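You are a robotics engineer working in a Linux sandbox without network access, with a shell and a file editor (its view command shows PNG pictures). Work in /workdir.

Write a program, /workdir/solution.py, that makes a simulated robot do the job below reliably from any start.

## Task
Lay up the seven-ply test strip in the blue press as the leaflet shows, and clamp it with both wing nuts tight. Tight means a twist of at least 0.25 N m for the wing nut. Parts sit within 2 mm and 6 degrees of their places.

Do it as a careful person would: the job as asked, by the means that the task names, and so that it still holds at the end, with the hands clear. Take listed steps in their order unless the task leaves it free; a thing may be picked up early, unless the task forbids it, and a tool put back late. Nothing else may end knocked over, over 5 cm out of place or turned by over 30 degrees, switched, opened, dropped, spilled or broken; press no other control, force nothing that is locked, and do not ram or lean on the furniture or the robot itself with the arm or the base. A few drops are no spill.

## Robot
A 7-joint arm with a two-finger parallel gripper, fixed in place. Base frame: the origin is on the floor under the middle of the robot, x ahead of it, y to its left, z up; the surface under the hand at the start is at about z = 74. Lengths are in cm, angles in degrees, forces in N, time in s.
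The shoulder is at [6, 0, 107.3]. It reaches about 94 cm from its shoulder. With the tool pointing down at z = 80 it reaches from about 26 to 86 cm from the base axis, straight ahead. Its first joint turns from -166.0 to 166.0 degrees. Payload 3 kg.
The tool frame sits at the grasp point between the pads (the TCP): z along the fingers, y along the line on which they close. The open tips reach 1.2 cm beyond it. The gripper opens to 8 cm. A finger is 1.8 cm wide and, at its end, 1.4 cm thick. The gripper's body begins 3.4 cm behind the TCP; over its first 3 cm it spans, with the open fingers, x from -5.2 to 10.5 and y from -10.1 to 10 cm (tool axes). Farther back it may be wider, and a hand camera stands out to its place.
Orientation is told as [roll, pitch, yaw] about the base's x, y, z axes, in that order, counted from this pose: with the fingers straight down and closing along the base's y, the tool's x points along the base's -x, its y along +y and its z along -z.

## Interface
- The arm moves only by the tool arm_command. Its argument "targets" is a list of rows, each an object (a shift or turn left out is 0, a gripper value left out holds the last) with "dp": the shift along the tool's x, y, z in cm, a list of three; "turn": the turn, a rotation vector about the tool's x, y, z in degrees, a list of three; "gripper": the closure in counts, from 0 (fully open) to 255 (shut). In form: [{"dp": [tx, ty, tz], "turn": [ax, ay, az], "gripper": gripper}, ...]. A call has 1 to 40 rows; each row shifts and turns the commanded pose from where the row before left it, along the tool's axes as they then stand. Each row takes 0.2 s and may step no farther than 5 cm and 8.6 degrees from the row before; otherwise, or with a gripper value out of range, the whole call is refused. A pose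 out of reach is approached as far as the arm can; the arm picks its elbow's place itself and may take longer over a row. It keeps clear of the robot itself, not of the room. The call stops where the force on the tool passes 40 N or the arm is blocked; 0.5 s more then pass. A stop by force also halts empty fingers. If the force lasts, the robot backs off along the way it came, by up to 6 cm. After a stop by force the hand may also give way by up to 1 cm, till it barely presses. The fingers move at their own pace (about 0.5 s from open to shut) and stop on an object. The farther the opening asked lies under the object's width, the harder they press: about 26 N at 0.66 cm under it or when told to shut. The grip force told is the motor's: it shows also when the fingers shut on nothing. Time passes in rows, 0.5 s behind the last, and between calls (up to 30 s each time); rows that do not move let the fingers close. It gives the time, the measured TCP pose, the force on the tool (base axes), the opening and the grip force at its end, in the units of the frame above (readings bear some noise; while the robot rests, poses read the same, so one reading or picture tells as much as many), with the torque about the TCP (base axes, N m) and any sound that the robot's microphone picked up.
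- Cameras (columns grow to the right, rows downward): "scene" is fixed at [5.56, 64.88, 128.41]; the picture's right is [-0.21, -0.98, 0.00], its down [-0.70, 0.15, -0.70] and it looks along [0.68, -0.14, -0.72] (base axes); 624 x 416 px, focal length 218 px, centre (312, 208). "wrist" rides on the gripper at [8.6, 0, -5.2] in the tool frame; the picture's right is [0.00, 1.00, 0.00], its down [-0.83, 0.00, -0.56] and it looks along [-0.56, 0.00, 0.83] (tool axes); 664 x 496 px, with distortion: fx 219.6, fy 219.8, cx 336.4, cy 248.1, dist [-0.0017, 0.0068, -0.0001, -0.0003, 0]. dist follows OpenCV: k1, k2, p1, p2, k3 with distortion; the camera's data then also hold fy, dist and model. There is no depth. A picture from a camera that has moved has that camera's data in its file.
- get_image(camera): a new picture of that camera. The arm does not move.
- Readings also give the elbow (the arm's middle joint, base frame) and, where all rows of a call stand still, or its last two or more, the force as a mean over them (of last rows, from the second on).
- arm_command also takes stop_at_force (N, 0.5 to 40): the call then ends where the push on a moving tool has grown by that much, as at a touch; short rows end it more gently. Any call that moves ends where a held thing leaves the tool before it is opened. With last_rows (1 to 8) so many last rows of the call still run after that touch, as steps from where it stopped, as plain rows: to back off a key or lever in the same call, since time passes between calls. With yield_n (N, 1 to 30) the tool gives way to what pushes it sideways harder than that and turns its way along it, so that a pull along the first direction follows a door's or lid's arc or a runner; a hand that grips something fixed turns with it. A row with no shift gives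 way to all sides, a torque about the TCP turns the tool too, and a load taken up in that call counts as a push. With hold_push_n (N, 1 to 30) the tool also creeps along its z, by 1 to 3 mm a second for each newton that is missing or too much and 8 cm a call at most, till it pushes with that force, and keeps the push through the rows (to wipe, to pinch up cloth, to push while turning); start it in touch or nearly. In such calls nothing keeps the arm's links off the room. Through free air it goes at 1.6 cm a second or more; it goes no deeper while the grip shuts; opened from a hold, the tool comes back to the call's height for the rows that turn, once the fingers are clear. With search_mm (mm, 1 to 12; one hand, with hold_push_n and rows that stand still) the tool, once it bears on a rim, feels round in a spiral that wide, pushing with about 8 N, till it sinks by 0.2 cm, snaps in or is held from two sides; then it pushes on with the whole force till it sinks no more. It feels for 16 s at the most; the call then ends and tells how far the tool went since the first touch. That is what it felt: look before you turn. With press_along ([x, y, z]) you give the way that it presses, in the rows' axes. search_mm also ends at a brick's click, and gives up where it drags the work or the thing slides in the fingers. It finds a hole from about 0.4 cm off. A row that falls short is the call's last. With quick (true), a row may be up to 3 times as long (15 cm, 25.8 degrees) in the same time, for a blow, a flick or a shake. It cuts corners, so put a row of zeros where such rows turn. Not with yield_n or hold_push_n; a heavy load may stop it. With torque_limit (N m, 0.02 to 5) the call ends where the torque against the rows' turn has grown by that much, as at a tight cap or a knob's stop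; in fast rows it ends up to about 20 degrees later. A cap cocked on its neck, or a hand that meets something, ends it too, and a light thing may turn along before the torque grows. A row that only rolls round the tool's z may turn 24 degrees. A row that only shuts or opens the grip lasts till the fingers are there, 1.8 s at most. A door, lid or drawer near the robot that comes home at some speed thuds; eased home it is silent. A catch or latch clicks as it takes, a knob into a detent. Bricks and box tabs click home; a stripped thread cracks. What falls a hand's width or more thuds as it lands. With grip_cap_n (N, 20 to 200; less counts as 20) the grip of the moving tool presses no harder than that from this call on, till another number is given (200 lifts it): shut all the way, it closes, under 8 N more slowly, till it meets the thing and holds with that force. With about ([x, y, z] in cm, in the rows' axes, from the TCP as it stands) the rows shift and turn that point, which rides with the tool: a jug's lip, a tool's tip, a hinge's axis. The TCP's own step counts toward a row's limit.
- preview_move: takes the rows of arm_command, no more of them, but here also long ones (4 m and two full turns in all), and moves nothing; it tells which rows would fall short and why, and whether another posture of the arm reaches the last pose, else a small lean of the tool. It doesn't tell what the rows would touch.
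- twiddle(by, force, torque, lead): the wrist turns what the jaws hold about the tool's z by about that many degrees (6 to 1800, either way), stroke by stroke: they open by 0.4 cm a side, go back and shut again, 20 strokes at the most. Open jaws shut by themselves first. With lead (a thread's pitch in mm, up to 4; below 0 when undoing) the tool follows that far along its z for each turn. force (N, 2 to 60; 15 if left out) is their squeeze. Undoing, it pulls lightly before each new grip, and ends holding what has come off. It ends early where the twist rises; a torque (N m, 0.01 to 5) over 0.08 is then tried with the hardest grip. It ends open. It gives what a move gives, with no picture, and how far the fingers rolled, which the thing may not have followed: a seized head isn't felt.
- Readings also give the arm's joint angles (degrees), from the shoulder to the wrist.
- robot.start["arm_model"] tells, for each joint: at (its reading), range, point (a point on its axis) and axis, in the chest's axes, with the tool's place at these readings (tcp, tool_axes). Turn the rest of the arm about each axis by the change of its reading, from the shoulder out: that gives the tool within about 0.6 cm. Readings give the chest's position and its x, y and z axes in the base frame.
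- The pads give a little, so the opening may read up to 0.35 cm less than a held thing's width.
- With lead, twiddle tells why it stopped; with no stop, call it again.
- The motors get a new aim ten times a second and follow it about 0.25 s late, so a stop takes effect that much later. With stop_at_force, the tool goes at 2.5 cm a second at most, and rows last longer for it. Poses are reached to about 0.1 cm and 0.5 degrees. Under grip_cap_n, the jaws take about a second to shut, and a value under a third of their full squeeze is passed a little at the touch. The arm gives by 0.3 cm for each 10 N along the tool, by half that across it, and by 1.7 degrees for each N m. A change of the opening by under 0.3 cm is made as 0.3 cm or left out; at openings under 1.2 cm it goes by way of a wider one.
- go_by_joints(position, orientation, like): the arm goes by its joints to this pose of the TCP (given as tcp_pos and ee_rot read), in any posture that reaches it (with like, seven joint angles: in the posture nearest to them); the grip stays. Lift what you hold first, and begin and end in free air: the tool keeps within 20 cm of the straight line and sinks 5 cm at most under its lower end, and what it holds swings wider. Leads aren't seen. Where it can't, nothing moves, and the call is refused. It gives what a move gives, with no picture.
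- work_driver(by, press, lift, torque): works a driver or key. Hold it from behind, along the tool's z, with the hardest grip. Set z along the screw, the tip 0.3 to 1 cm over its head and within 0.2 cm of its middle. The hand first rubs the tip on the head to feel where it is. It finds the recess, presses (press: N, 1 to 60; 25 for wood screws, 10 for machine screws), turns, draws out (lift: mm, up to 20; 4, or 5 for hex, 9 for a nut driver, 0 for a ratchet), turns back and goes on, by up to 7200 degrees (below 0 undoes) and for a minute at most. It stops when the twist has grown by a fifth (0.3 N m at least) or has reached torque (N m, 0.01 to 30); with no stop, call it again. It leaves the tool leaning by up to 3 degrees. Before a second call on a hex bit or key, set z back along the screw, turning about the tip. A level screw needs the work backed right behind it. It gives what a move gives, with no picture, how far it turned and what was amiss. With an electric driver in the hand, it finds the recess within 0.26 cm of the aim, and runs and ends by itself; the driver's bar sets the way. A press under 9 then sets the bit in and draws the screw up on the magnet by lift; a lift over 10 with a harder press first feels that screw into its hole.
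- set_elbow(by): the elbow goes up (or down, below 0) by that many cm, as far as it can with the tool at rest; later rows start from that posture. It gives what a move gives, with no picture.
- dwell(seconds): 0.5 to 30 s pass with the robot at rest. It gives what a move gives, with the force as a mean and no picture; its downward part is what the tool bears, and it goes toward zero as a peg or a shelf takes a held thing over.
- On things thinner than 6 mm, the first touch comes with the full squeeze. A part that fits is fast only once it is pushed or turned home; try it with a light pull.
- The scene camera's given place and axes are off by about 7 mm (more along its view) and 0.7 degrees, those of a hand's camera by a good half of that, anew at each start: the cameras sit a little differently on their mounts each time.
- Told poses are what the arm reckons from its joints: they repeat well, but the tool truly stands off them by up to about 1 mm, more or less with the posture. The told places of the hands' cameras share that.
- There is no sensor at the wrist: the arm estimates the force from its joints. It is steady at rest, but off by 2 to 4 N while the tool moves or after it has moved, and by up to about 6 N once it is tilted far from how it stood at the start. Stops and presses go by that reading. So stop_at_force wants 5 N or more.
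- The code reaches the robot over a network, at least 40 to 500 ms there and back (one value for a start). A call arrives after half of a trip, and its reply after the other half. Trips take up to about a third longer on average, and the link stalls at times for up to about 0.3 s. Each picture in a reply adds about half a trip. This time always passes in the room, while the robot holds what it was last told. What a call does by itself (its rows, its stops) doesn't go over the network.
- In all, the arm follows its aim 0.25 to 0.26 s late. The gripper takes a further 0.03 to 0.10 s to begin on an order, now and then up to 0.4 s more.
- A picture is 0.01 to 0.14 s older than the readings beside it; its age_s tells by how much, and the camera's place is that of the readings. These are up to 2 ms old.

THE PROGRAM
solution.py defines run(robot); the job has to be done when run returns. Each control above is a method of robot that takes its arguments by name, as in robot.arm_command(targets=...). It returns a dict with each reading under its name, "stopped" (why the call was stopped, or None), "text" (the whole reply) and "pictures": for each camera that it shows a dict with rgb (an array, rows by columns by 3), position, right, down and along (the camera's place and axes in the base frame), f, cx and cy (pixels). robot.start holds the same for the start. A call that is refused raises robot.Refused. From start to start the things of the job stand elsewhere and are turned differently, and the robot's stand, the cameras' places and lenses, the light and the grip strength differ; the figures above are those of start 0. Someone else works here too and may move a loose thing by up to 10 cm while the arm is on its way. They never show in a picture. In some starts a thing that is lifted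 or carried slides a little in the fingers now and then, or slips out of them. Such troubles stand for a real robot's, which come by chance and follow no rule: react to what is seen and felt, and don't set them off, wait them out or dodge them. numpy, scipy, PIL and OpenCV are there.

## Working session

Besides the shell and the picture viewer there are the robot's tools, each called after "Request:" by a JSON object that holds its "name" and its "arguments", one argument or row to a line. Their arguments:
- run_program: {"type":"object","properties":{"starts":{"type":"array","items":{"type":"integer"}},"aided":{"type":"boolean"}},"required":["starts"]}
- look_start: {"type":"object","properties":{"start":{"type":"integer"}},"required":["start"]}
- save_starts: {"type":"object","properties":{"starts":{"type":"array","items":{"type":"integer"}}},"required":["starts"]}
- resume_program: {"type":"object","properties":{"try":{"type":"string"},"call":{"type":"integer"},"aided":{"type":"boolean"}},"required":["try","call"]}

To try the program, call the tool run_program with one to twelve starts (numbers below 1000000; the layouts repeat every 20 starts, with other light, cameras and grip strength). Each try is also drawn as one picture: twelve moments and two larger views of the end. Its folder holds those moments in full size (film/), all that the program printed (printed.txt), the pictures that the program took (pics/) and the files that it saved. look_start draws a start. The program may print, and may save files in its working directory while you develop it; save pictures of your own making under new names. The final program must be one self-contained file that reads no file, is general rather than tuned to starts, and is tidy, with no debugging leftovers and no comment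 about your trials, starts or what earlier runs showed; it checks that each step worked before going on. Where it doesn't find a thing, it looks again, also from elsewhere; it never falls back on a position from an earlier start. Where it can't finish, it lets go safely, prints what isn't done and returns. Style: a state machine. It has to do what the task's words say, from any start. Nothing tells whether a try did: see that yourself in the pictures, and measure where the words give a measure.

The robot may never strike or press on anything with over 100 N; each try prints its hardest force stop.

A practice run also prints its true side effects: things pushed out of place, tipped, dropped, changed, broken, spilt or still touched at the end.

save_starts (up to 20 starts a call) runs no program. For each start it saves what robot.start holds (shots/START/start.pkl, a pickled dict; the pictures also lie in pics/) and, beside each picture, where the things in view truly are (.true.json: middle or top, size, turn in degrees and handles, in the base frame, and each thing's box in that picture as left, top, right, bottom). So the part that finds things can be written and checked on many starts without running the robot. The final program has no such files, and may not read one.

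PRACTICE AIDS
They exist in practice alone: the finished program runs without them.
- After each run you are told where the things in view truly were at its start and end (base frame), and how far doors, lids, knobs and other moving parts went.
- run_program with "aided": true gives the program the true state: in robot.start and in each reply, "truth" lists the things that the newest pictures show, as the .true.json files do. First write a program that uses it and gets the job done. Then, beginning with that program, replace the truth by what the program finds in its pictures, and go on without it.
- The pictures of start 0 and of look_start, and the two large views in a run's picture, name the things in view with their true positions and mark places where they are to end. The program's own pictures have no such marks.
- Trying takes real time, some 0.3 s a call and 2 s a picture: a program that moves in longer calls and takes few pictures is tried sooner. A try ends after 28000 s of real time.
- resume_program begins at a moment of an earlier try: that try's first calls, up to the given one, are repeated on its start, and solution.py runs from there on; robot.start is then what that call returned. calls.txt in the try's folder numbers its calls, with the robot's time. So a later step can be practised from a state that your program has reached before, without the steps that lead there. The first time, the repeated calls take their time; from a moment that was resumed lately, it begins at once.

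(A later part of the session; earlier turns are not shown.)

```bash
cd /workdir && cat src/c_arm.py src/d_bench.py
```

```text
# ---------------------------------------------------------------- the arm

CRUISE = TABLE + 13.6


def hover(tool, height=CRUISE):
    return shift(z=height - tool[2, 3]) @ tool


class Trouble(Exception):
    """A step did not go as it should."""


class Arm:
    """The robot's controls, its kinematics and the pose that it was last told to take."""

    def __init__(self, robot):
        self.robot, self.eye = robot, Eye()
        model = robot.start['arm_model']
        chest = np.array(robot.start['chest position'], float)
        self.rest, self.limits = np.array(model['at'], float), np.array(model['range'], float)
        self.pivots = np.array(model['point'], float) + chest
        self.axes = np.array(model['axis'], float) / norm(model['axis'], axis=1, keepdims=True)
        self.rest_tool = shift(*(chest + model['tcp']))
        self.rest_tool[:3, :3] = Rotation.from_matrix(np.transpose(model['tool_axes'])).as_matrix()
        self.shoulder = self.pivots[0]
        self.read(robot.start)
        self.aim = self.tool

    def read(self, reply):
        self.reply = reply
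        self.tool = shift(*reply['tcp_pos']) @ tool_turn(*reply['ee_rot'])
        self.joints = np.array(reply['joint angles'], float)
        self.opening, self.stopped = reply['gripper_width'], reply['stopped']

    def forward(self, joints):
        """The tool's pose, and each joint's pivot and axis."""
        pose, pivots, axes = np.eye(4), [], []
        for pivot, axis, change in zip(self.pivots, self.axes, joints - self.rest):
            pivots.append(pose[:3, :3] @ pivot + pose[:3, 3])
            axes.append(pose[:3, :3] @ axis)
            link = turn(*(axis * change))
            link[:3, 3] = pivot - link[:3, :3] @ pivot
            pose = pose @ link
        return pose @ self.rest_tool, np.array(pivots), np.array(axes)

    def solve(self, target, like=None):
        """Joint angles for a pose inside the limits, with the elbow up or like given ones; None if there are none."""
        wrist = apply(target, (0, 0, -21)) - self.shoulder
        if norm(wrist) > 84:
            return None
        azimuth = heading(wrist)
        joints = np.array([azimuth, 15, 0, 115, 0, 55, azimuth - heading(target[:3, 1]) + 90] if like is None else like)
        free = [0, 1, 3, 4, 5, 6]
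        for _ in range(40):
            tool, pivots, axes = self.forward(joints)
            error = np.r_[target[:3, 3] - tool[:3, 3], 30 * np.radians(twist_of(target @ inv(tool))[3:])]
            if norm(error) < 0.02:
                joints[6] = (joints[6] + 225) % 360 - 225
                inside = (joints > self.limits[:, 0] + 2.5) & (joints < self.limits[:, 1] - 2.5)
                return joints if inside.all() and joints[3] > 40 else None
            slopes = np.vstack([np.cross(axes, tool[:3, 3] - pivots).T, 30 * axes.T])[:, free]
            step = np.degrees(np.linalg.solve(slopes.T @ slopes + 2 * np.eye(6), slopes.T @ error))
            joints[free] += step * min(1, 25 / abs(step).max())
        return None

    def over(self, tool):
        """The pose at cruising height over this one, or farther out where the arm would fold too far."""
        outward = tool[:2, 3] - self.shoulder[:2]
        for distance in (0, 3, 6, 9):
            high = hover(shift(*(outward / norm(outward) * distance)) @ tool)
            if self.solve(high) is not None:
                return high
        return None

    def posture(self, tool):
        """Joint angles for a pose that can be reached by a straight way from above; else None."""
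        low = self.solve(tool)
        high = None if low is None else self.over(tool)
        return low if high is not None and abs(low - self.solve(high)).max() < 50 else None

    def polar(self, azimuth, radius, height):
        return shift(*self.shoulder[:2], height) @ turn(z=azimuth) @ shift(radius)

    def look(self):
        return View(self.eye, self.robot.get_image(camera='wrist')['pictures']['wrist'], self.tool, self.opening)

    def command(self, rows, target, **options):
        self.read(self.robot.arm_command(targets=rows, **options))
        self.aim = self.tool if self.stopped or 'hold_push_n' in options else target

    def check_arrival(self):
        """After a move through free air, go on from where the tool is if that is not where it was sent."""
        if differs(self.aim, self.tool, 0.2, 1.2):
            self.aim = self.tool
        if self.stopped:
            raise Trouble('the move was stopped: %s' % self.stopped)

    def rows(self, targets, step=3.0, swing=8.0):
        """Rows that take the tool in straight lines through the targets; each makes good the rounding of the last."""
        rows, start, pose = [], self.aim, self.aim
        for target in targets:
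            twist = twist_of(inv(start) @ target)
            count = int(max(1, np.ceil(norm(twist[:3]) / step), np.ceil(norm(twist[3:]) / swing - 0.01)))
            for k in range(1, count + 1):
                row = twist_of(inv(pose) @ start @ pose_of(twist * k / count))
                row = np.r_[row[:3].round(2), row[3:].round(1)]
                rows.append({'dp': row[:3].tolist(), 'turn': row[3:].tolist()})
                pose = pose @ pose_of(row)
            start = target
        return rows

    def glide(self, *targets, step=3.0, swing=8.0, **options):
        """Move in straight lines; tells whether the call ran to its end."""
        self.command(self.rows(targets, step, swing), targets[-1], **options)
        return not self.stopped

    def move(self, *targets, **options):
        self.glide(*targets, **options)
        self.check_arrival()

    def swing(self, joints):
        target = self.forward(joints)[0]
        angles = Rotation.from_matrix((target @ DOWN)[:3, :3]).as_euler('xyz', degrees=True)
        self.read(self.robot.go_by_joints(position=target[:3, 3].tolist(), orientation=angles.tolist(),
                                          like=joints.tolist()))
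        self.aim = target
        self.check_arrival()

    def settle(self, target, slack=0.035, angle=0.15):
        """The arm ignores tiny steps, so come at the target anew until it reads right."""
        for _ in range(5):
            error = inv(target) @ self.tool
            askew = norm(twist_of(target @ error @ inv(target))[3:] * (0.3, 0.3, 1)) > angle
            if not askew and apart(self.tool, target) <= slack:
                return
            self.move(shift(z=0.3) @ target @ turn(z=1.4 * askew), target)

    def feel(self):
        """Bear down lightly and feel round for a hole."""
        self.command([{}] * 3, self.aim, hold_push_n=8, search_mm=4, press_along=(-self.aim[2, :3]).tolist())

    def open_to(self, width):
        self.command([{'gripper': int(np.clip(255 * (1 - width / 8), 0, 255))}], self.aim)


# ---------------------------------------------------------------- keeping clear

BODY = np.vstack([lattice(np.linspace(-3.3, 3.3, 7), np.linspace(-10.2, 10.2, 19), [-3.3]),
                  lattice([-5.2, 3.3], np.linspace(-10.2, 10.2, 19), [-4.4, -6.4, -8, -10]),
                  lattice(np.linspace(-3.3, 3.3, 5), [-10.2, 10.2], [-6, -10, -18]),
                  lattice(np.linspace(4.5, 9.7, 6), np.linspace(-3, 3, 6), [-5.0]),
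                  lattice([6, 8.5, 10.8], [-3, -1, 1, 3], [-6.6, -8.5])]
                 + [circle(14) * 5.6 - (0, 0, back) for back in (12, 16, 20, 25, 30)])


@lru_cache(256)
def finger_points(opening):
    rings = [lattice(np.linspace(-half, half, 4), opening / 2 + np.linspace(inner, outer, 4), [z])
             for z, half, inner, outer in ((1.2, 0.9, 0, 1.4), (0.2, 0.9, 0, 1.45), (-0.8, 0.95, 0, 1.6),
                                           (-1.7, 1.0, 0.15, 2.1), (-2.6, 1.05, 0.3, 2.6))]
    return np.vstack(rings + [ring * (1, -1, 1) for ring in rings])


def tip_depth(tool, opening=0.0):
    """How far the lowest corner of the fingertips lies under the TCP."""
    return -(lattice((-0.9, 0.9), (-opening / 2, opening / 2), [1.2]) @ tool[2, :3]).min()


def post(pose, length, width, top=0.0):
    """A box that stands under the pose and reaches down through the bench."""
    return pose @ shift(z=top - 10), (length / 2, width / 2, 10)


class Obstacles:
    """The bench top and boxes on it."""

    def __init__(self, boxes=()):
        self.frames = np.array([inv(pose) for pose, _ in boxes]).reshape(-1, 4, 4)
        self.halves = np.array([half for _, half in boxes], float).reshape(-1, 3)

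    def distances(self, points, within=5.0):
        """Each point's distance from the nearest box; below zero inside one."""
        middle = points.mean(0)
        bounds = norm(np.maximum(abs(self.frames[:, :3] @ np.r_[middle, 1]) - self.halves, 0), axis=1)
        near = bounds < norm(points - middle, axis=1).max() + within
        frames = self.frames[near]
        beyond = abs(frames[:, :3, :3] @ points.T + frames[:, :3, 3:]) - self.halves[near, :, None]
        return (norm(np.maximum(beyond, 0), axis=1) + np.minimum(beyond.max(1), 0)).min(0, initial=within)

    def gap(self, points):
        return min(self.distances(points).min(), points[:, 2].min() - TABLE)

    def room(self, tool, opening, lift=0.0):
        """The room round the hand, whose body is to keep a little farther off than its fingers."""
        return min(self.gap(apply(shift(z=lift) @ tool, finger_points(opening))), self.gap(apply(tool, BODY)) - 0.3)

    def grip_room(self, tool, opening, width):
        """The room for a grip, in which the fingertips may come close to what is under them."""
        if any(self.gap(apply(tool, finger_points(span))) < 0.02 for span in (opening, width - 0.1)):
            return -1.0
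        return self.room(tool, opening, 0.45)


# ---------------------------------------------------------------- the bench as it is known

class Bench:
    """The press, the leaflet, the parts that wait or are laid, and the racks under them."""

    def __init__(self, shoulder):
        self.shoulder = shoulder
        self.press = self.leaflet = None
        self.waiting, self.laid, self.homes, self.racks = [], [], [], []

    def furnish(self):
        """Note where each part was found, and the racks that the plies and the washers lie on."""
        self.homes = [Thing(thing.kind, thing.pose) for thing in self.waiting if thing.kind is not NUT]
        raised = [home for home in self.homes if home.pose[2, 3] > TABLE + 1.5]
        for kinds in ((FACE, CORE), (BAND,)):
            plies = [home for home in raised if home.kind in kinds]
            if plies:
                middle, (length, width), angle = cv2.minAreaRect(self.footprint(plies))
                self.racks.append(post(shift(*middle, TABLE + 0.8) @ turn(z=angle), length + 1.2, width + 1.2))
                self.racks += [post(level(ply.pose, TABLE + 1.7), ply.kind.size[0] + 1.6, 3.3) for ply in plies]
        washers = [home.middle for home in raised if home.kind is WASHER]
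        for middle in washers:
            block = shift(*middle[:2], TABLE + 1.55) @ turn(z=heading(washers[0] - washers[-1]))
            self.racks.append(post(block, 1.6 if len(washers) > 1 else 4.8, 4.8))

    @staticmethod
    def footprint(things):
        return np.vstack([apply(thing.pose, outline(thing.kind)[0]) for thing in things])[:, :2].astype(np.float32)

    def obstacles(self, without=None):
        boxes = list(self.racks)
        if self.press:
            press = self.press.pose
            boxes.append(post(press, *PRESS.size[:2]))
            for x, y in product((-1, 1), repeat=2):
                boxes += [post(press @ shift(x * along, y * 3.08), 1.4, 0.85, GUIDE_TOP) for along in (3.5, 9.8)]
                boxes.append(post(press @ shift(x * 16.9, y * 3.5), 1.3, 1.3, 0.4))
            for x in (-1, 1):
                boxes.append(post(press @ shift(x * 10.98), 0.8, 2.7, GUIDE_TOP))
                boxes.append(post(press @ shift(x * STUD_X), 1.1, 1.1, STUD_TOP))
        if self.leaflet:
            width, height, _ = LEAFLET.size
            face = self.leaflet.pose @ turn(x=-LEAFLET_SLOPE)
            boxes.append((face @ shift(0, -height / 2, -8), (width / 2 + 0.5, height / 2, 8.3)))
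        for thing in self.waiting + self.laid:
            if thing is without:
                continue
            if thing.kind is NUT:
                boxes.append((thing.pose @ shift(z=1.3), np.array(NUT.size) / 2))
            else:
                boxes.append(post(thing.pose, *thing.kind.size[:2]))
        return Obstacles(boxes)

    def from_studs(self, place):
        """The level distance of a place from the line between the studs."""
        x, y, _ = apply(inv(self.press.pose), place)
        return np.hypot(max(abs(x) - STUD_X, 0), y)

    def in_press(self, thing):
        points = apply(inv(self.press.pose) @ thing.pose, np.vstack(solids(thing.kind)))
        return bool(((abs(points[:, 0]) < 16.3) & (abs(points[:, 1]) < 4.2)).any())

    def free_places(self, without):
        """Places on the bare bench among the racks, away from the press, the roomiest first."""
        hull = cv2.convexHull(self.footprint([home for home in self.homes if home.kind is not WASHER] + [self.press]))
        places = apply(self.press.pose, lattice(np.arange(-40, 41, 2), np.arange(0, 33, 2), [-PRESS.top]))
        places = places[[cv2.pointPolygonTest(hull, tuple(place[:2]), True) > 2.0 and self.from_studs(place) > 10
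                         for place in places]]
        rooms = self.obstacles(without).distances(places + (0, 0, 0.5), 9.0)
        radii = norm(places[:, :2] - self.shoulder[:2], axis=1)
        chosen = []
        for k in np.argsort(0.4 * np.maximum(abs(radii - 52) - 16, 0) - rooms):
            if rooms[k] > 3.5 and all(norm(places[k] - other) > 3.5 for other in chosen):
                chosen.append(places[k])
        return chosen[:12]

    def on_leaflet(self, view, thing):
        """Whether the line of sight to the thing ends on the leaflet, which shows the parts too."""
        if not self.leaflet:
            return False
        face = inv(self.leaflet.pose @ turn(x=-LEAFLET_SLOPE))
        camera, place = apply(face, view.pose[:3, 3]), apply(face, thing.pose[:3, 3])
        crossing = camera + (place - camera) * camera[2] / (camera[2] - place[2] + 1e-9)
        return place[2] < 0.5 and abs(crossing[0]) < LEAFLET.size[0] / 2 + 0.5 and crossing[1] < 0.5

    def known(self, thing, fallen):
        """Whether a find is one of the things already noted."""
        near = 1.5 if fallen else thing.kind.size[1] * 0.8
        return any(other.kind is thing.kind and norm((other.middle - thing.middle) * (1, 1, 0.7)) < near
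                   for other in self.waiting + self.laid)

    def glimpse(self, views, kinds, middle, fallen):
        """Rough finds of these kinds, best first; fallen things may lie at any height."""
        wanted = [(kind, top) for kind in kinds
                  for top in (min(kind.top, kind.size[2]) + np.arange(0, 8.1, 1.6) if fallen else [kind.top])]
        blocks = [pair for pair in wanted if pair[0] in BLOCKS]
        rough = []
        for view in views:
            area = (view.tool[:2, 3], 38) if middle is None else (middle, 24)
            seen = spot_blocks(view, blocks, *area, 0.2 if fallen else 0.33) if blocks else []
            for kind, top in wanted:
                if kind not in BLOCKS:
                    seen += (spot_nuts if kind is NUT else spot_washers)(view, top, *area)
            rough += [thing for thing in seen if not self.on_leaflet(view, thing)
                      and 18 < apart(thing.pose, shift(*self.shoulder)) < 95]
        return sorted(rough, key=lambda thing: -thing.score)

    def spot(self, views, kinds, middle=None, fallen=False):
        """The things of these kinds that the pictures show and that are not yet known, best first."""
        rough, found = self.glimpse(views, kinds, middle, fallen), []
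        for kind in kinds:
            distinct, gap = [], 1.5 if fallen else min(kind.size[0] * 0.7, 4.5)
            for thing in rough:
                if (thing.kind is kind and not self.known(thing, fallen)
                        and all(norm(thing.pose[:3, 3] - other.pose[:3, 3]) > gap for other in distinct)):
                    distinct.append(thing)
            for guess in distinct[:8 if fallen else kind.count + 2]:
                place = guess.pose[:3, 3]
                if kind is NUT:
                    nearest = sorted(views, key=lambda view: norm(view.pose[:3, 3] - place))
                    thing = fit_nut([view for view in nearest if view.sees(place[None])[0]][:3], place)
                    thing.score -= max(0, abs(thing.middle[2] - TABLE - 1.4) - (9 if fallen else 1.5))
                elif fallen:
                    thing = fit_fallen(guess, views)
                    thing.score = (3 * thing.score + thing.weakest) / 4
                else:
                    thing = remeasure(guess, views, ON_BENCH * (1, 1, 10, 1, 1, 1))
                    thing.score = (thing.score + guess.score) / 2
                thing.astray = fallen
                log('spot', kind.name, '%.2f %.2f' % (guess.score, thing.score), twist_of(thing.pose))  #D
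                if thing.score > (0.5 if kind in (PRESS, BOARD) else 0.62) and thing.middle[2] > TABLE - 0.2:
                    found.append(thing)
        return sorted(found, key=lambda thing: -thing.score)

    def note(self, found):
        """Add what is new among the finds to the things that wait."""
        for thing in found:
            count = sum(other.kind is thing.kind for other in self.waiting + self.laid)
            if (count < thing.kind.count and not self.known(thing, thing.astray)
                    and (thing.astray or self.from_studs(thing.middle) > 4.5)):
                self.waiting.append(thing)

    def bears_washer(self, board):
        return any((abs(apply(inv(board.pose), thing.middle)[:2]) < (13, 1.5)).all()
                   for thing in self.waiting if thing.kind is WASHER)

    def missing(self):
        known = [thing.kind for thing in self.waiting + self.laid]
        return [kind for kind in (FACE, CORE, BAND, PLATE, BEAM, WASHER, NUT) if known.count(kind) < kind.count]
```

```bash
cd /workdir && cat src/e_plan.py src/z_debug.py; cat build.py ed.py lg.sh
```

```text
# ---------------------------------------------------------------- planning grips and ways

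Step = namedtuple('Step', 'name kind x base')
# hold: the tool's pose in the part's frame.  width: what the shut fingers should then span.
Grip = namedtuple('Grip', 'hold opening width')
LEANS = (0, -8, 8, -16, 16, -24, 24, -32, 32, 40, 48)


def recipe():
    """The leaflet's steps: each part's place along the press and the height that it rests on."""
    steps, base = [], 0.0
    for ply, kind in enumerate((FACE, BAND, CORE, BAND, CORE, BAND, FACE, PLATE, BEAM, WASHER, NUT), 1):
        places = {BAND: (7.06, 0.06, -7.06), WASHER: (STUD_X, -STUD_X), NUT: (STUD_X, -STUD_X)}.get(kind, (0.0,))
        for number, x in enumerate(places, 1):
            name = kind.name + (' %d' % number) * (len(places) > 1) + (' of ply %d' % ply) * (ply <= 7)
            steps.append(Step(name, kind, x, base))
        base += kind.size[2]
    return steps


def edge_grips(part):
    """Ways to take a flat part by its edges, each with its cost."""
    kind = part.kind
    length, width, thickness = kind.size
    offsets = {BAND: (0, 0.8, -0.8, 1.6, -1.6, 2.4, -2.4), WASHER: (0,),
               BEAM: (-4.6, -5.6, -3, -1.5, 0, 1.5, 5, -8, 8)}.get(kind, (-1.3, 0, 1.3, 5.6, 6.6, -5.6, 7.6, -7, 3.5, -3.5))
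    depths = {PLATE: (0.85,), BEAM: (1.9, 1.1)}.get(kind, (thickness + 0.55, thickness + 0.2, thickness - 0.08))
    ways = [(0, yaw, width) for yaw in range(0, 360, 20 if kind is WASHER else 180)]
    ways += [(2, yaw, length) for yaw in (90, 270) if kind is BAND]
    for (cost, yaw, span), pitch, roll in product(ways, LEANS[:-1], (0, -6, 6, -12, 12)):
        lean = tool_turn(roll, pitch)
        reach = tip_depth(lean) - span / 2 * abs(np.tan(np.radians(roll)))
        for (rank, offset), (shallow, depth), spare in product(enumerate(offsets), enumerate(depths), (1.4, 0.7)):
            if span + spare <= 8 and (span == width or abs(offset) < 2):
                yield (cost + 0.5 * rank + 1.2 * shallow + (spare < 1) + 0.1 * abs(pitch) + 0.5 * abs(roll),
                       Grip(turn(z=yaw) @ shift(offset, 0, reach - depth) @ lean, span + spare, span))


def nut_grips(nut):
    """Ways to take a wing nut: by its wing tips, by its hub or by one wing."""
    if tilt(nut.pose) < 20:
        for (cost, yaw, width), flip, pitch in product(((0, 90, NUT_SPAN), (1, 0, 2 * HUB_RADIUS)), (0, 180), LEANS[:7]):
            yield cost + 0.1 * abs(pitch), Grip(shift(z=1.6) @ tool_turn(0, pitch, yaw + flip), width + 1.4, width)
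        return
    ways = [(0.0, (0, 0, 1.7), (1, 0, 0), NUT_SPAN, (0, 10, -10, 20, -20)),
            (0.5, (0, 0, 0.75), (0, 0, 1), 1.4, (0, 12, -12, 24, -24))]
    ways += [(1.0, (side * 1.8, 0, 1.45), (0.67 * side, 0, -0.74), 1.4, (0, 10, -10)) for side in (1, -1)]
    hub, *wings = solids(NUT)
    skin = np.vstack([hub] + [np.linspace(wing, np.roll(wing, 2, 0), 8).reshape(-1, 3) for wing in wings])
    for cost, centre, closing, width, skews in ways:
        x, y, z = apply(nut.pose, centre)
        for skew, flip, pitch, extra, spare in product(skews, (90, 270), LEANS, (0, 0.4), (1.5, 0.9)):
            lean = tool_turn(0, pitch, heading(nut.pose[:3, :3] @ closing) + flip + skew)
            tool = shift(x, y, max(z - 0.87 + extra, TABLE + 0.08) + tip_depth(lean)) @ lean
            hold = inv(nut.pose) @ tool
            along, across, depth = apply(inv(hold), skin).T
            between = across[(abs(along) < 1.05) & (depth < 1.3)]
            if len(between) > 8:
                span, middle = np.ptp(between), (between.min() + between.max()) / 2
                yield (cost + 0.1 * abs(skew) + 0.02 * abs(pitch) + 3 * extra + (spare < 1) + 2 * max(span - width - 0.3, 0),
                       Grip(hold @ shift(0, middle), span + spare, (span + width) / 2))


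def letting_go(kind, goal, held):
    """The tool's pose for opening: the part just over its goal, the fingertips clear of what it rests on."""
    tool = goal @ inv(held)
    sole = apply(goal, np.vstack(solids(kind)))[:, 2].min()
    return shift(z=0.1 + max(0.0, sole - tool[2, 3] + tip_depth(tool, kind.size[1]))) @ tool


class Planner:
    """Chooses grips, places to put things down and ways that keep the hand clear."""

    def __init__(self, arm, bench):
        self.arm, self.bench = arm, bench

    def seat(self, step):
        """The pose in which the step's part is to end."""
        return self.bench.press.pose @ shift(step.x, 0, step.base + (0 if step.kind is NUT else step.kind.size[2]))

    def easiest(self, goals, part, grip, favourite=None):
        """The goal at which the hand has room and the arm is most at ease; None if there is none."""
        obstacles, options = self.bench.obstacles(part), []
        favourite = self.arm.joints[6] if favourite is None else favourite
        for goal in goals:
            tool = letting_go(part.kind, goal, inv(grip.hold))
            room = obstacles.room(tool, grip.width + 1.0, 0.45)
            joints = self.arm.posture(tool) if room > 0.12 else None
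            if joints is not None:
                options.append(((abs(joints[6] - favourite) + abs(joints[4])) / 400 - min(room, 0.3), goal))
        return min(options, key=lambda option: option[0])[1] if options else None

    def seating(self, part, step, grip):
        """The pose in the press to which the part can be brought with this grip; else None."""
        fingers, closing = grip.hold[:3, 2], grip.hold[:3, 1]
        if part.kind is not step.kind or abs(closing[2]) > 0.13 or part.kind is NUT and fingers[2] > -0.985:
            return None
        flips = range(0, 360, 30 if part.kind in (WASHER, NUT) else 180)
        return self.easiest([self.seat(step) @ turn(z=flip) for flip in flips], part, grip,
                            -185 if part.kind is NUT else None)

    @staticmethod
    def standing(grip):
        """The most nearly upright pose in which a nut so held can touch the bench; None if it would topple."""
        axis = np.cross(grip.hold[:3, 2], (0, 0, -1))
        for slant in range(0, 23, 2):
            pose = turn(*(slant * axis / (norm(axis) + 1e-9)))
            pose = shift(z=TABLE + HUB_RADIUS * np.sin(np.radians(slant))) @ pose
            if Obstacles().grip_room(pose @ grip.hold, grip.opening, grip.width) > 0.12:
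                return pose
        return None

    def parking(self, part, grip):
        """A pose aside for the part: a nut on the bare bench, upright if it can be; others on a vacant rack place."""
        if part.kind is not NUT:
            others = self.bench.obstacles(part)
            homes = [home.pose for home in self.bench.homes if home.kind.size == part.kind.size
                     and others.gap(apply(shift(z=0.25) @ home.pose, solids(part.kind)[0])) > 0.05]
            flips = range(0, 360, 30 if part.kind is WASHER else 180)
            return self.easiest([home @ turn(z=flip) for home, flip in product(homes, flips)], part, grip)
        pose = self.standing(grip)
        if pose is None:
            pose = shift(*-part.middle) @ part.pose
            pose = shift(z=TABLE - apply(pose, np.vstack(solids(NUT)))[:, 2].min()) @ pose
        for x, y, _ in self.bench.free_places(part):
            goal = self.easiest([shift(x, y) @ turn(z=yaw) @ pose for yaw in range(0, 360, 20)], part, grip, -45)
            if goal is not None:
                return goal
        return None

    def sequel(self, part, step, grip):
        """The cost of what follows a grip: nothing if the part can go straight to its seat."""
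        if self.seating(part, step, grip) is not None:
            return 0
        pose = self.standing(grip) if part.kind is NUT else None
        return 11 if pose is None else 5 + tilt(pose) / 6

    def best_grip(self, part, step, spoilt=()):
        """The cheapest grip that has room and is unlike those that failed; None if there is none."""
        obstacles = self.bench.obstacles(part)
        best, least = None, np.inf
        floor = 5 * (part.kind is not step.kind or part.kind is NUT and tilt(part.pose) > 20)
        for cost, grip in sorted((nut_grips if part.kind is NUT else edge_grips)(part), key=lambda option: option[0]):
            if cost + floor >= least:
                break
            tool = part.pose @ grip.hold
            room = obstacles.grip_room(tool, grip.opening, grip.width)
            cost += 6 * max(0.5 - room, 0) + 2 * sum(not differs(tool, other, 0.7, 7) for other in spoilt)
            joints = self.arm.posture(tool) if room > 0.05 and cost + floor < least else None
            if joints is not None:
                cost += abs(joints[6] + 45) / 600
                cost += self.sequel(part, step, grip) if cost + floor < least else np.inf
                if cost < least:
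                    best, least = grip, cost
        log('grip', part.kind.name, round(least, 2), best and (twist_of(part.pose @ best.hold @ DOWN), best.opening))  #D
        return best

    def route(self, start, goal, obstacles, load, depth=4):
        """Postures between which the arm can go by its joints without touching anything."""
        arm = self.arm

        def room(tool):
            return min(obstacles.room(tool, arm.opening), obstacles.gap(apply(tool, load)))

        count = int(abs(goal - start).max() / 6 + abs(goal - start)[0] / 2) + 2
        path = [arm.forward(joints)[0] for joints in np.linspace(start, goal, count)]
        ends = path[0], path[-1]
        lowest = min(end[2, 3] for end in ends)
        needed = min(1.2, min(map(room, ends)) - 0.15)
        sag = lowest - min(tool[2, 3] for tool in path)
        bow = norm(path[count // 2][:3, 3] - (ends[0] + ends[1])[:3, 3] / 2)
        if sag < 3 and bow < 17 and all(room(tool) > needed for tool in path[1:-1]):
            return [goal]
        halfway = (start + goal) / 2
        middle = arm.forward(halfway)[0]
        outward = middle[:2, 3] - arm.shoulder[:2]
        for inward, up in ((0, 0), (0, 3), (-5, 2), (5, 2), (10, 3), (16, 5), (24, 8)) if depth else ():
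            via = hover(shift(*(-inward * outward / norm(outward))) @ middle, max(lowest, CRUISE) + up)
            joints = arm.solve(via, halfway)
            if joints is not None and room(via) > 3.5:
                return (self.route(start, joints, obstacles, load, depth - 1)
                        + self.route(joints, goal, obstacles, load, depth - 1))
        raise Trouble('there is no clear way')



# ---- development harness
import pickle as _pk, base64 as _b64, zlib as _zl, traceback as _tb, time as _tm
np.set_printoptions(precision=2, suppress=True, linewidth=200)
_LOG = []
def _w(*a):
    with open('log.txt', 'a') as f: print(*a, file=f)
class _Spy:
    def __init__(s, r): s.r, s.n, s.start, s.Refused, s.t = r, 0, r.start, r.Refused, 0
    def __getattr__(s, k):
        f = getattr(s.r, k)
        def g(**kw):
            try: o = f(**kw)
            except s.Refused as e:
                _w('   #%d %s REFUSED %s' % (s.n + 1, k, e)); raise
            s.n += 1
            if k == 'get_image': _w('   #%d pic' % s.n)
            elif 'tcp_pos' in o:
                s.t = o['time_s']
                _w('   #%d %s t=%.0f p=%s r=%s F=%s T=%s w=%.2f g=%.0f %s %s' % (s.n, k[:3], o['time_s'], o['tcp_pos'], o['ee_rot'], o['wrist_force'], o['wrist_torque'], o['gripper_width'], o['grasp_force'], ('STOP ' + str(o['stopped'])) if o['stopped'] else '',
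                   ' | '.join(l for l in o['text'].split('\n') if l.split(':')[0] not in ('time_s', 'tcp_pos', 'ee_rot', 'wrist_force', 'wrist_torque', 'gripper_width', 'grasp_force', 'joint angles', 'elbow', 'chest position', 'chest axes'))))
            return o
        return g
def _save(self, state):
    d = {k: v for k, v in self.__dict__.items() if k not in ('robot', 'arm', 'views', 'planner')}
    a = {k: v for k, v in self.arm.__dict__.items() if k not in ('robot', 'reply')}
    import io
    class P(_pk.Pickler):
        def persistent_id(s, o):
            for k, v in (globals().items() if isinstance(o, (Kind, type)) else ()):
                if o is v and k[0] != '_': return k
    b = io.BytesIO(); P(b).dump((d, a, state.__name__))
    _LOG.append((self.robot.n, state.__name__, len(self.bench.laid), b.getvalue()))
    _pk.dump(_LOG, open('states.pkl', 'wb'))
def _restore(job, blob):
    import io
    class U(_pk.Unpickler):
        def persistent_load(s, k): return globals()[k]
    d, a, name = U(io.BytesIO(blob)).load()
    job.__dict__.update(d); job.arm.__dict__.update(a); job.planner.bench = job.bench; return name
def _mark(self, state):
    _w('== %s [%d laid] after call %d t=%.0f cpu=%.0f' % (state.__name__, len(self.bench.laid), self.robot.n, self.robot.t, _tm.process_time()))
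    _save(self, state)
Job.mark = _mark
def log(*a):
    _w(' ', *a)
    if a[0] == 'TROUBLE': _TR.append(str(a[1])[:60])
_TR = []
STOP = False
_look = Arm.look
def _look2(self):
    v = _look(self); _w('   view', self.robot.n, np.round(self.tool[:3].ravel(), 4).tolist(), self.opening); return v
Arm.look = _look2
_RESUME = None
_EXTRA = None
def run(robot):
    spy = _Spy(robot)
    try:
        if _RESUME:
            spy.n = _RESUME[0]; spy.start = dict(robot.start)
            for k, v in _RESUME[2].items(): spy.start.setdefault(k, v)
        job = Job(spy)
        if _RESUME:
            name = _restore(job, _zl.decompress(_b64.b64decode(_RESUME[1])))
            if _EXTRA: _EXTRA(job)
            else: job.run(getattr(job, name))
        else: job.run()
        print('laid', len(job.bench.laid), 't', spy.t, _TR)
    except Exception as e:
        _w(_tb.format_exc()); print('EXC', repr(e), 'laid', len(job.bench.laid), 't', spy.t)
"""build.py dev [RUNDIR CALL [extra.py]] | final"""
import sys,glob,pickle,base64,zlib,re
core=''.join(open(f).read() for f in sorted(glob.glob('/workdir/src/[a-y]_*.py')))
if sys.argv[1]=='final':
    out=''.join(l for l in core.splitlines(True) if not l.rstrip().endswith('#D'))
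else:
    out=core+open('/workdir/src/z_debug.py').read()
    if len(sys.argv)>3:
        r=glob.glob('/workdir/runs/'+sys.argv[2]+'*')[0]; n=int(sys.argv[3])
        S=pickle.load(open(glob.glob(r+'/**/states.pkl',recursive=True)[0],'rb')); s=[x for x in S if x[0]==n][0]; print(r,s[:3])
        st=pickle.load(open('/workdir/shots/0/start.pkl','rb'))
        out+='_RESUME=(%d,%r,%r)\n'%(n,base64.b64encode(zlib.compress(s[3])),{k:st[k] for k in ('arm_model','chest position')})
        if len(sys.argv)>4: out+=open(sys.argv[4]).read()+'\n_EXTRA=extra\n'
open('/workdir/solution.py','w').write(out); compile(out,'s','exec')
A='/workdir/src/a_head.py'; B='/workdir/src/b_vision.py'; C='/workdir/src/c_arm.py'; D='/workdir/src/d_bench.py'; E='/workdir/src/e_plan.py'; J='/workdir/src/f_job.py'; Z='/workdir/src/z_debug.py'
def sub(f,a,b,n=1):
    s=open(f).read(); assert s.count(a)>=1,(f,a); open(f,'w').write(s.replace(a,b) if n==0 else s.replace(a,b,n))
def between(f,a,b,new):
    s=open(f).read(); i=s.index(a); j=s.index(b,i+1); open(f,'w').write(s[:i]+new+s[j:])
#!/bin/bash
# lg.sh RUN PATTERN BEFORE AFTER [nth] : compact log round the nth match
f=runs/$1/log.txt; n=$(grep -n -E "$2" $f | sed -n "${5:-1}p" | cut -d: -f1)
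grep -vn '^   view' $f | awk -F: -v a=$((n-$3)) -v b=$((n+$4)) '$1>=a && $1<=b' | cut -d: -f2- | sed -E 's/ T=\[[^]]*\]//; s/joints allow.*//; s/mean force.*//; s/STOP stopped in (row [0-9]+).*/STOP \1/; s/np.float64//g' | grep -v ' pic$' | cut -c1-${W:-175}
```

```bash
cd /workdir && sed -n 1,290p src/f_job.py
```

```text
# ---------------------------------------------------------------- the job

SETBACKS, STROKES = 10, 70
TWIST = 0.55
# Fingers that stand FORK apart meet a nut's wings at CONTACT degrees from their line.
FORK, CONTACT, PLAY = 3.2, 32, 33


class Job:
    """The state machine: each state is a method that returns the next one."""

    def __init__(self, robot):
        self.robot, self.arm = robot, Arm(robot)
        self.bench = Bench(self.arm.shoulder)
        self.planner = Planner(self.arm, self.bench)
        self.steps, self.views = recipe(), []
        self.part = self.grip = self.goal = None
        self.holding, self.leads, self.spoilt = False, [], []
        self.setbacks = self.refusals = self.firm = self.strokes = 0
        self.nut = None

    def run(self, state=None):
        state = state or self.survey
        while state:
            self.mark(state)  #D
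            try:
                state = state()
            except (Trouble, self.robot.Refused) as trouble:
                log('TROUBLE', trouble)  #D
                self.setbacks += 1
                if state in (self.give_up, self.finish):
                    return
                state = self.recover if self.setbacks <= SETBACKS else self.give_up

    @property
    def step(self):
        return self.steps[min(len(self.bench.laid), len(self.steps) - 1)]

    @property
    def held(self):
        """The held part's pose in the tool frame."""
        return inv(self.grip.hold)

    # -- getting about

    def travel(self, target):
        goal = None if target is None else self.arm.solve(target)
        if goal is None:
            raise Trouble('a pose is out of reach')
        load = apply(self.held, np.vstack(solids(self.part.kind))) if self.holding else np.zeros((1, 3))
        obstacles = self.bench.obstacles(self.part if self.holding else None)
        for joints in self.planner.route(self.arm.joints, goal, obstacles, load):
            self.arm.swing(joints)

    def rise(self):
        arm = self.arm
        if arm.aim[2, 3] < CRUISE - 0.5:
            high = arm.over(arm.aim)
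            arm.move(shift(z=min(1.2, CRUISE - arm.aim[2, 3])) @ arm.aim, hover(arm.aim) if high is None else high, step=2.2)

    def look_from(self, target):
        """A picture from this pose; none where the hand cannot go."""
        if self.arm.solve(target) is None or self.bench.obstacles().room(target, 8) < 1.5:
            return []
        self.travel(target)
        return [self.arm.look()]

    def look_round(self, place, height, count=3):
        """Pictures of a place from several sides, leaning where it is far, near or hemmed in."""
        arm, views = self.arm, []
        azimuth = heading(place - arm.shoulder)
        for yaw in (-90, 0, 90)[:count] if arm.joints[6] > -45 else (90, 0, -90)[:count]:
            for inward, lean in ((0, 0), (4, 10), (-6, -10), (9, 20), (-12, -15), (15, 25)):
                spot = shift(*place[:2], TABLE + height) @ turn(z=azimuth) @ shift(-inward) @ turn(y=-lean)
                seen = self.look_from(spot @ tool_turn(yaw=yaw))
                views += seen
                if seen:
                    break
        return views

    # -- states: finding out where things are

    def survey(self):
        """Sweep the bench from above until the press is found."""
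        arm, bench = self.arm, self.bench
        arm.open_to(8)
        sweep = (-35, -6, 23, 52, 80)
        for azimuths in (sweep[::-1] if arm.joints[0] > 23 else sweep, (105, 60, 15, -30, -60, -90)):
            for azimuth in azimuths:
                self.views += self.look_from(arm.polar(azimuth, 55, TABLE + 29) @ tool_turn(pitch=18))
            arm.eye.balance(self.views)
            found = bench.spot(self.views, [PRESS])
            if found:
                bench.press = press = found[0]
                if press.pose[:2, 1] @ (press.pose[:2, 3] - arm.shoulder[:2]) > 0:
                    press.pose = press.pose @ turn(z=180)
                leaflet = spot_leaflet(self.views, press)
                bench.leaflet = leaflet if leaflet.score > 0.3 else None
                bench.note(bench.spot(self.views, (FACE, CORE, BAND, PLATE, BEAM)))
                return self.calibrate
        raise Trouble('the press is not in sight')

    def calibrate(self):
        """Look at the press from all round, to learn both its place and the camera's true seat."""
        press, close = self.bench.press, []
        for x, y, height, pitch, yaw in ((-9, 0, 12, 0, 180), (7, 0, 17, 0, 180), (-9, -2, 19, 12, -90), (9, -2, 19, 12, -90),
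                                         (0, 4, 13, -25, -90), (9, 0, 12, 0, 0), (-7, 0, 17, 0, 0)):
            close += self.look_from(press.pose @ shift(x, y, height) @ tool_turn(0, pitch, yaw))
        marks = [press] + [thing for thing in self.bench.waiting if abs(thing.pose[2, 3] - TABLE - thing.kind.top) < 1.0]
        for thing in marks:
            thing.pose = level(thing.pose, TABLE + thing.kind.top)
        refine(marks, self.views + close, ON_BENCH, calibrate=True)
        log('seat', twist_of(self.arm.eye.seat), 'press', twist_of(press.pose), press.dbg)  #D
        refine([press], close, ON_BENCH, (3, 2, 2))
        log('press', twist_of(press.pose), press.dbg)  #D
        if press.score < 0.5:
            raise Trouble('the press cannot be measured')
        press.pose = level(press.pose, TABLE + PRESS.top)
        self.views += close
        return self.sound_bed

    def sound_bed(self):
        """Touch the empty press bed to learn its height."""
        arm, press = self.arm, self.bench.press
        tool = press.pose @ shift(z=1.2) @ tool_turn(yaw=180 * (arm.joints[6] > -45))
        self.travel(arm.over(tool))
        arm.open_to(0)
        arm.move(shift(z=0.8) @ tool)
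        touched = not arm.glide(shift(z=-0.6) @ tool, step=0.06, stop_at_force=7)
        error = arm.tool[2, 3] - tool[2, 3]
        log('bed', error)  #D
        self.rise()
        if not touched or abs(error) > 0.4:
            raise Trouble('the press bed is not where it was seen')
        press.pose = shift(z=error) @ press.pose
        return self.take_stock

    def scan(self, fallen):
        """Look from more places while any part is missing."""
        arm, bench = self.arm, self.bench
        middle = heading(bench.press.pose[:3, 3] - arm.shoulder)
        for azimuth, radius in ((32, 70), (48, 62), (-32, 70), (0, 62), (20, 38), (-20, 38), (65, 55), (-50, 55)):
            if bench.missing():
                place = arm.polar(middle + azimuth, radius, TABLE + 23)
                views = self.look_from(place @ tool_turn(pitch=12))
                if fallen:
                    views += self.look_from(place @ tool_turn(yaw=90))
                bench.note(bench.spot(views, bench.missing(), fallen=fallen))
                self.views += views

    def take_stock(self):
        bench = self.bench
        bench.note(bench.spot(self.views, bench.missing()))
        self.scan(fallen=False)
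        bench.note(filter(bench.bears_washer, bench.spot(self.views, [BOARD])))
        bench.furnish()
        log('stock', [(t.kind.name[:5], t.middle.round(1).tolist()) for t in bench.waiting])  #D
        return self.choose

    def search(self):
        """Look round the places where something went amiss, then all over, until no part is missing."""
        bench = self.bench
        self.arm.open_to(8)
        for place in self.leads:
            views = self.look_round(place, 18)
            near = [thing for thing in bench.waiting if thing.kind is not BOARD and norm(thing.middle - place) < 16]
            doubtful = [thing for thing in near if not remeasure(thing, views, ON_BENCH).confirmed]
            bench.waiting = [thing for thing in bench.waiting if thing not in doubtful]
            if bench.missing():
                bench.note(bench.spot(views, bench.missing(), place, fallen=True))
            bench.waiting += [thing for thing in doubtful if thing is not self.part and thing.kind in bench.missing()]
            if not bench.missing():
                break
        self.leads = []
        if self.step.kind in bench.missing():
            self.scan(fallen=True)
        return self.choose

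    # -- states: taking a part

    def agenda(self):
        """The parts to deal with next: what fell into the press, nuts that the beam would hem in, the step's own."""
        bench, kind = self.bench, self.step.kind
        parts = [thing for thing in bench.waiting if thing.astray and bench.in_press(thing)]
        if parts:
            return sorted(parts, key=lambda thing: -thing.middle[2])
        if kind is BEAM:
            parts = [thing for thing in bench.waiting if thing.kind is NUT and bench.from_studs(thing.middle) < 13
                      and not thing.shifted]
        return parts + sorted((thing for thing in bench.waiting if thing.kind is kind),
                              key=lambda thing: (not thing.astray, tilt(thing.pose) > 20, norm(thing.middle[:2])))

    def choose(self):
        """Pick the part to take next, and a grip for it."""
        if len(self.bench.laid) == len(self.steps):
            return self.tighten
        if self.step.kind is NUT and STOP: return None  #D
        for self.part in self.agenda():
            if self.seated():
                return self.tick_off
            if self.part.kind is NUT and not self.part.examined:
                return self.examine
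            self.grip = self.planner.best_grip(self.part, self.step, self.spoilt)
            if self.grip:
                return self.approach
        raise Trouble('no %s can be taken' % self.step.kind.name)

    def examine(self):
        """Find out from close by how a nut lies."""
        self.arm.open_to(8)
        nut = fit_nut(self.look_round(self.part.middle, 12.5, 2), self.part.middle)
        log('nut', twist_of(nut.pose), 'tilt', tilt(nut.pose), nut.middle, nut.score)  #D
        if not nut.confirmed:
            raise Trouble('the nut is not where it was')
        self.part.pose, self.part.examined = nut.pose, True
        return self.choose

    def approach(self):
        """Go over the part, and measure it from there and from closer by."""
        arm, part, planned = self.arm, self.part, self.part.pose
        self.travel(arm.over(part.pose @ self.grip.hold))
        arm.open_to(self.grip.opening)
        views = [arm.look()]
        self.locate(views, ON_BENCH * (1, 1, 5, 3, 3, 1), (8, 6, 4, 3, 2, 2))
        if differs(planned, part.pose, 0.8, 8):
            return self.choose
        arm.move(shift(z=3.5) @ part.pose @ self.grip.hold)
        self.locate(views + [arm.look()], ANYHOW, (5, 3, 2, 2))
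        return self.grasp

    def locate(self, views, freedom, reaches):
        """Correct the part's pose from the pictures; one that lies nearly flat is taken to lie flat."""
        part = self.part
        seen = remeasure(part, views, (0.15, 0.15, 0.15, 1, 1, 1) if part.kind is NUT else freedom, reaches)
        log('locate', twist_of(seen.pose), seen.score, getattr(seen, 'dbg', ''))  #D
        if not seen.confirmed and not (part.astray and seen.score > 0.5):
            raise Trouble('the %s is not where it was' % part.kind.name)
        part.pose = seen.pose
        if tilt(part.pose) < (8 if part.kind is NUT else 2):
            height, thickness = part.pose[2, 3], part.kind.size[2] * (part.kind is not NUT)
            usual = TABLE + thickness, self.bench.press.pose[2, 3] + self.step.base + thickness
            likeliest = usual[self.bench.in_press(part)]
            part.pose = level(part.pose, likeliest if abs(height - likeliest) < 0.2 else height)

    def grasp(self):
        arm, part = self.arm, self.part
        target = part.pose @ self.grip.hold
        target = hover(target, max(target[2, 3], TABLE + 0.05 + tip_depth(target, self.grip.opening)))
        self.spoilt.append(target)
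        arm.glide(shift(z=0.8) @ target, target, step=1.0, stop_at_force=9)
        if arm.tool[2, 3] > target[2, 3] + 0.2:
            raise Trouble('something is in the way of the fingers')
        arm.open_to(0)
        if abs(arm.opening - self.grip.width + 0.12) > (0.8 if part.kind is NUT else 0.35):
            arm.open_to(self.grip.opening)
            raise Trouble('the grip missed the %s' % part.kind.name)
        held = inv(arm.tool) @ part.pose
        held[1, 3] = self.held[1, 3]
        self.grip = Grip(inv(held), self.grip.opening, arm.opening + 0.12)
        self.holding, self.refusals = True, 0
        self.rise()
        return self.carry

    def measure_held(self):
        """Check that the part is still held, and see how far it has slid between the pads."""
        arm, kind = self.arm, self.part.kind
        if abs(arm.opening - self.grip.width) > 0.6:
            raise Trouble('the %s has slipped' % kind.name)
        seen = fit_held(Thing(kind, arm.tool @ self.held), arm.look())
        change = twist_of(inv(arm.tool) @ seen.pose @ self.grip.hold)
        log('in hand', change, round(seen.score, 2), getattr(seen, 'dbg', ''))  #D
        if seen.confirmed:
            change[[1, 3, 5]] *= kind is NUT
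            self.grip = self.grip._replace(hold=self.grip.hold @ inv(pose_of(change)))

    def carry(self):
        """Bring the part over its seat, or over a place aside if it cannot be seated as it is held."""
        planner, part = self.planner, self.part
        if part.kind is NUT:
            self.measure_held()
        for _ in range(3):
            seat = planner.seating(part, self.step, self.grip) if self.refusals < 3 else None
            self.goal = planner.parking(part, self.grip) if seat is None else seat
            if self.goal is None:
                raise Trouble('there is no place for the %s' % part.kind.name)
            hold = self.grip.hold
            self.travel(self.arm.over(self.goal @ hold))
            self.measure_held()
            if not differs(hold, self.grip.hold, 0.25, 8 if part.kind is NUT else 3):
```

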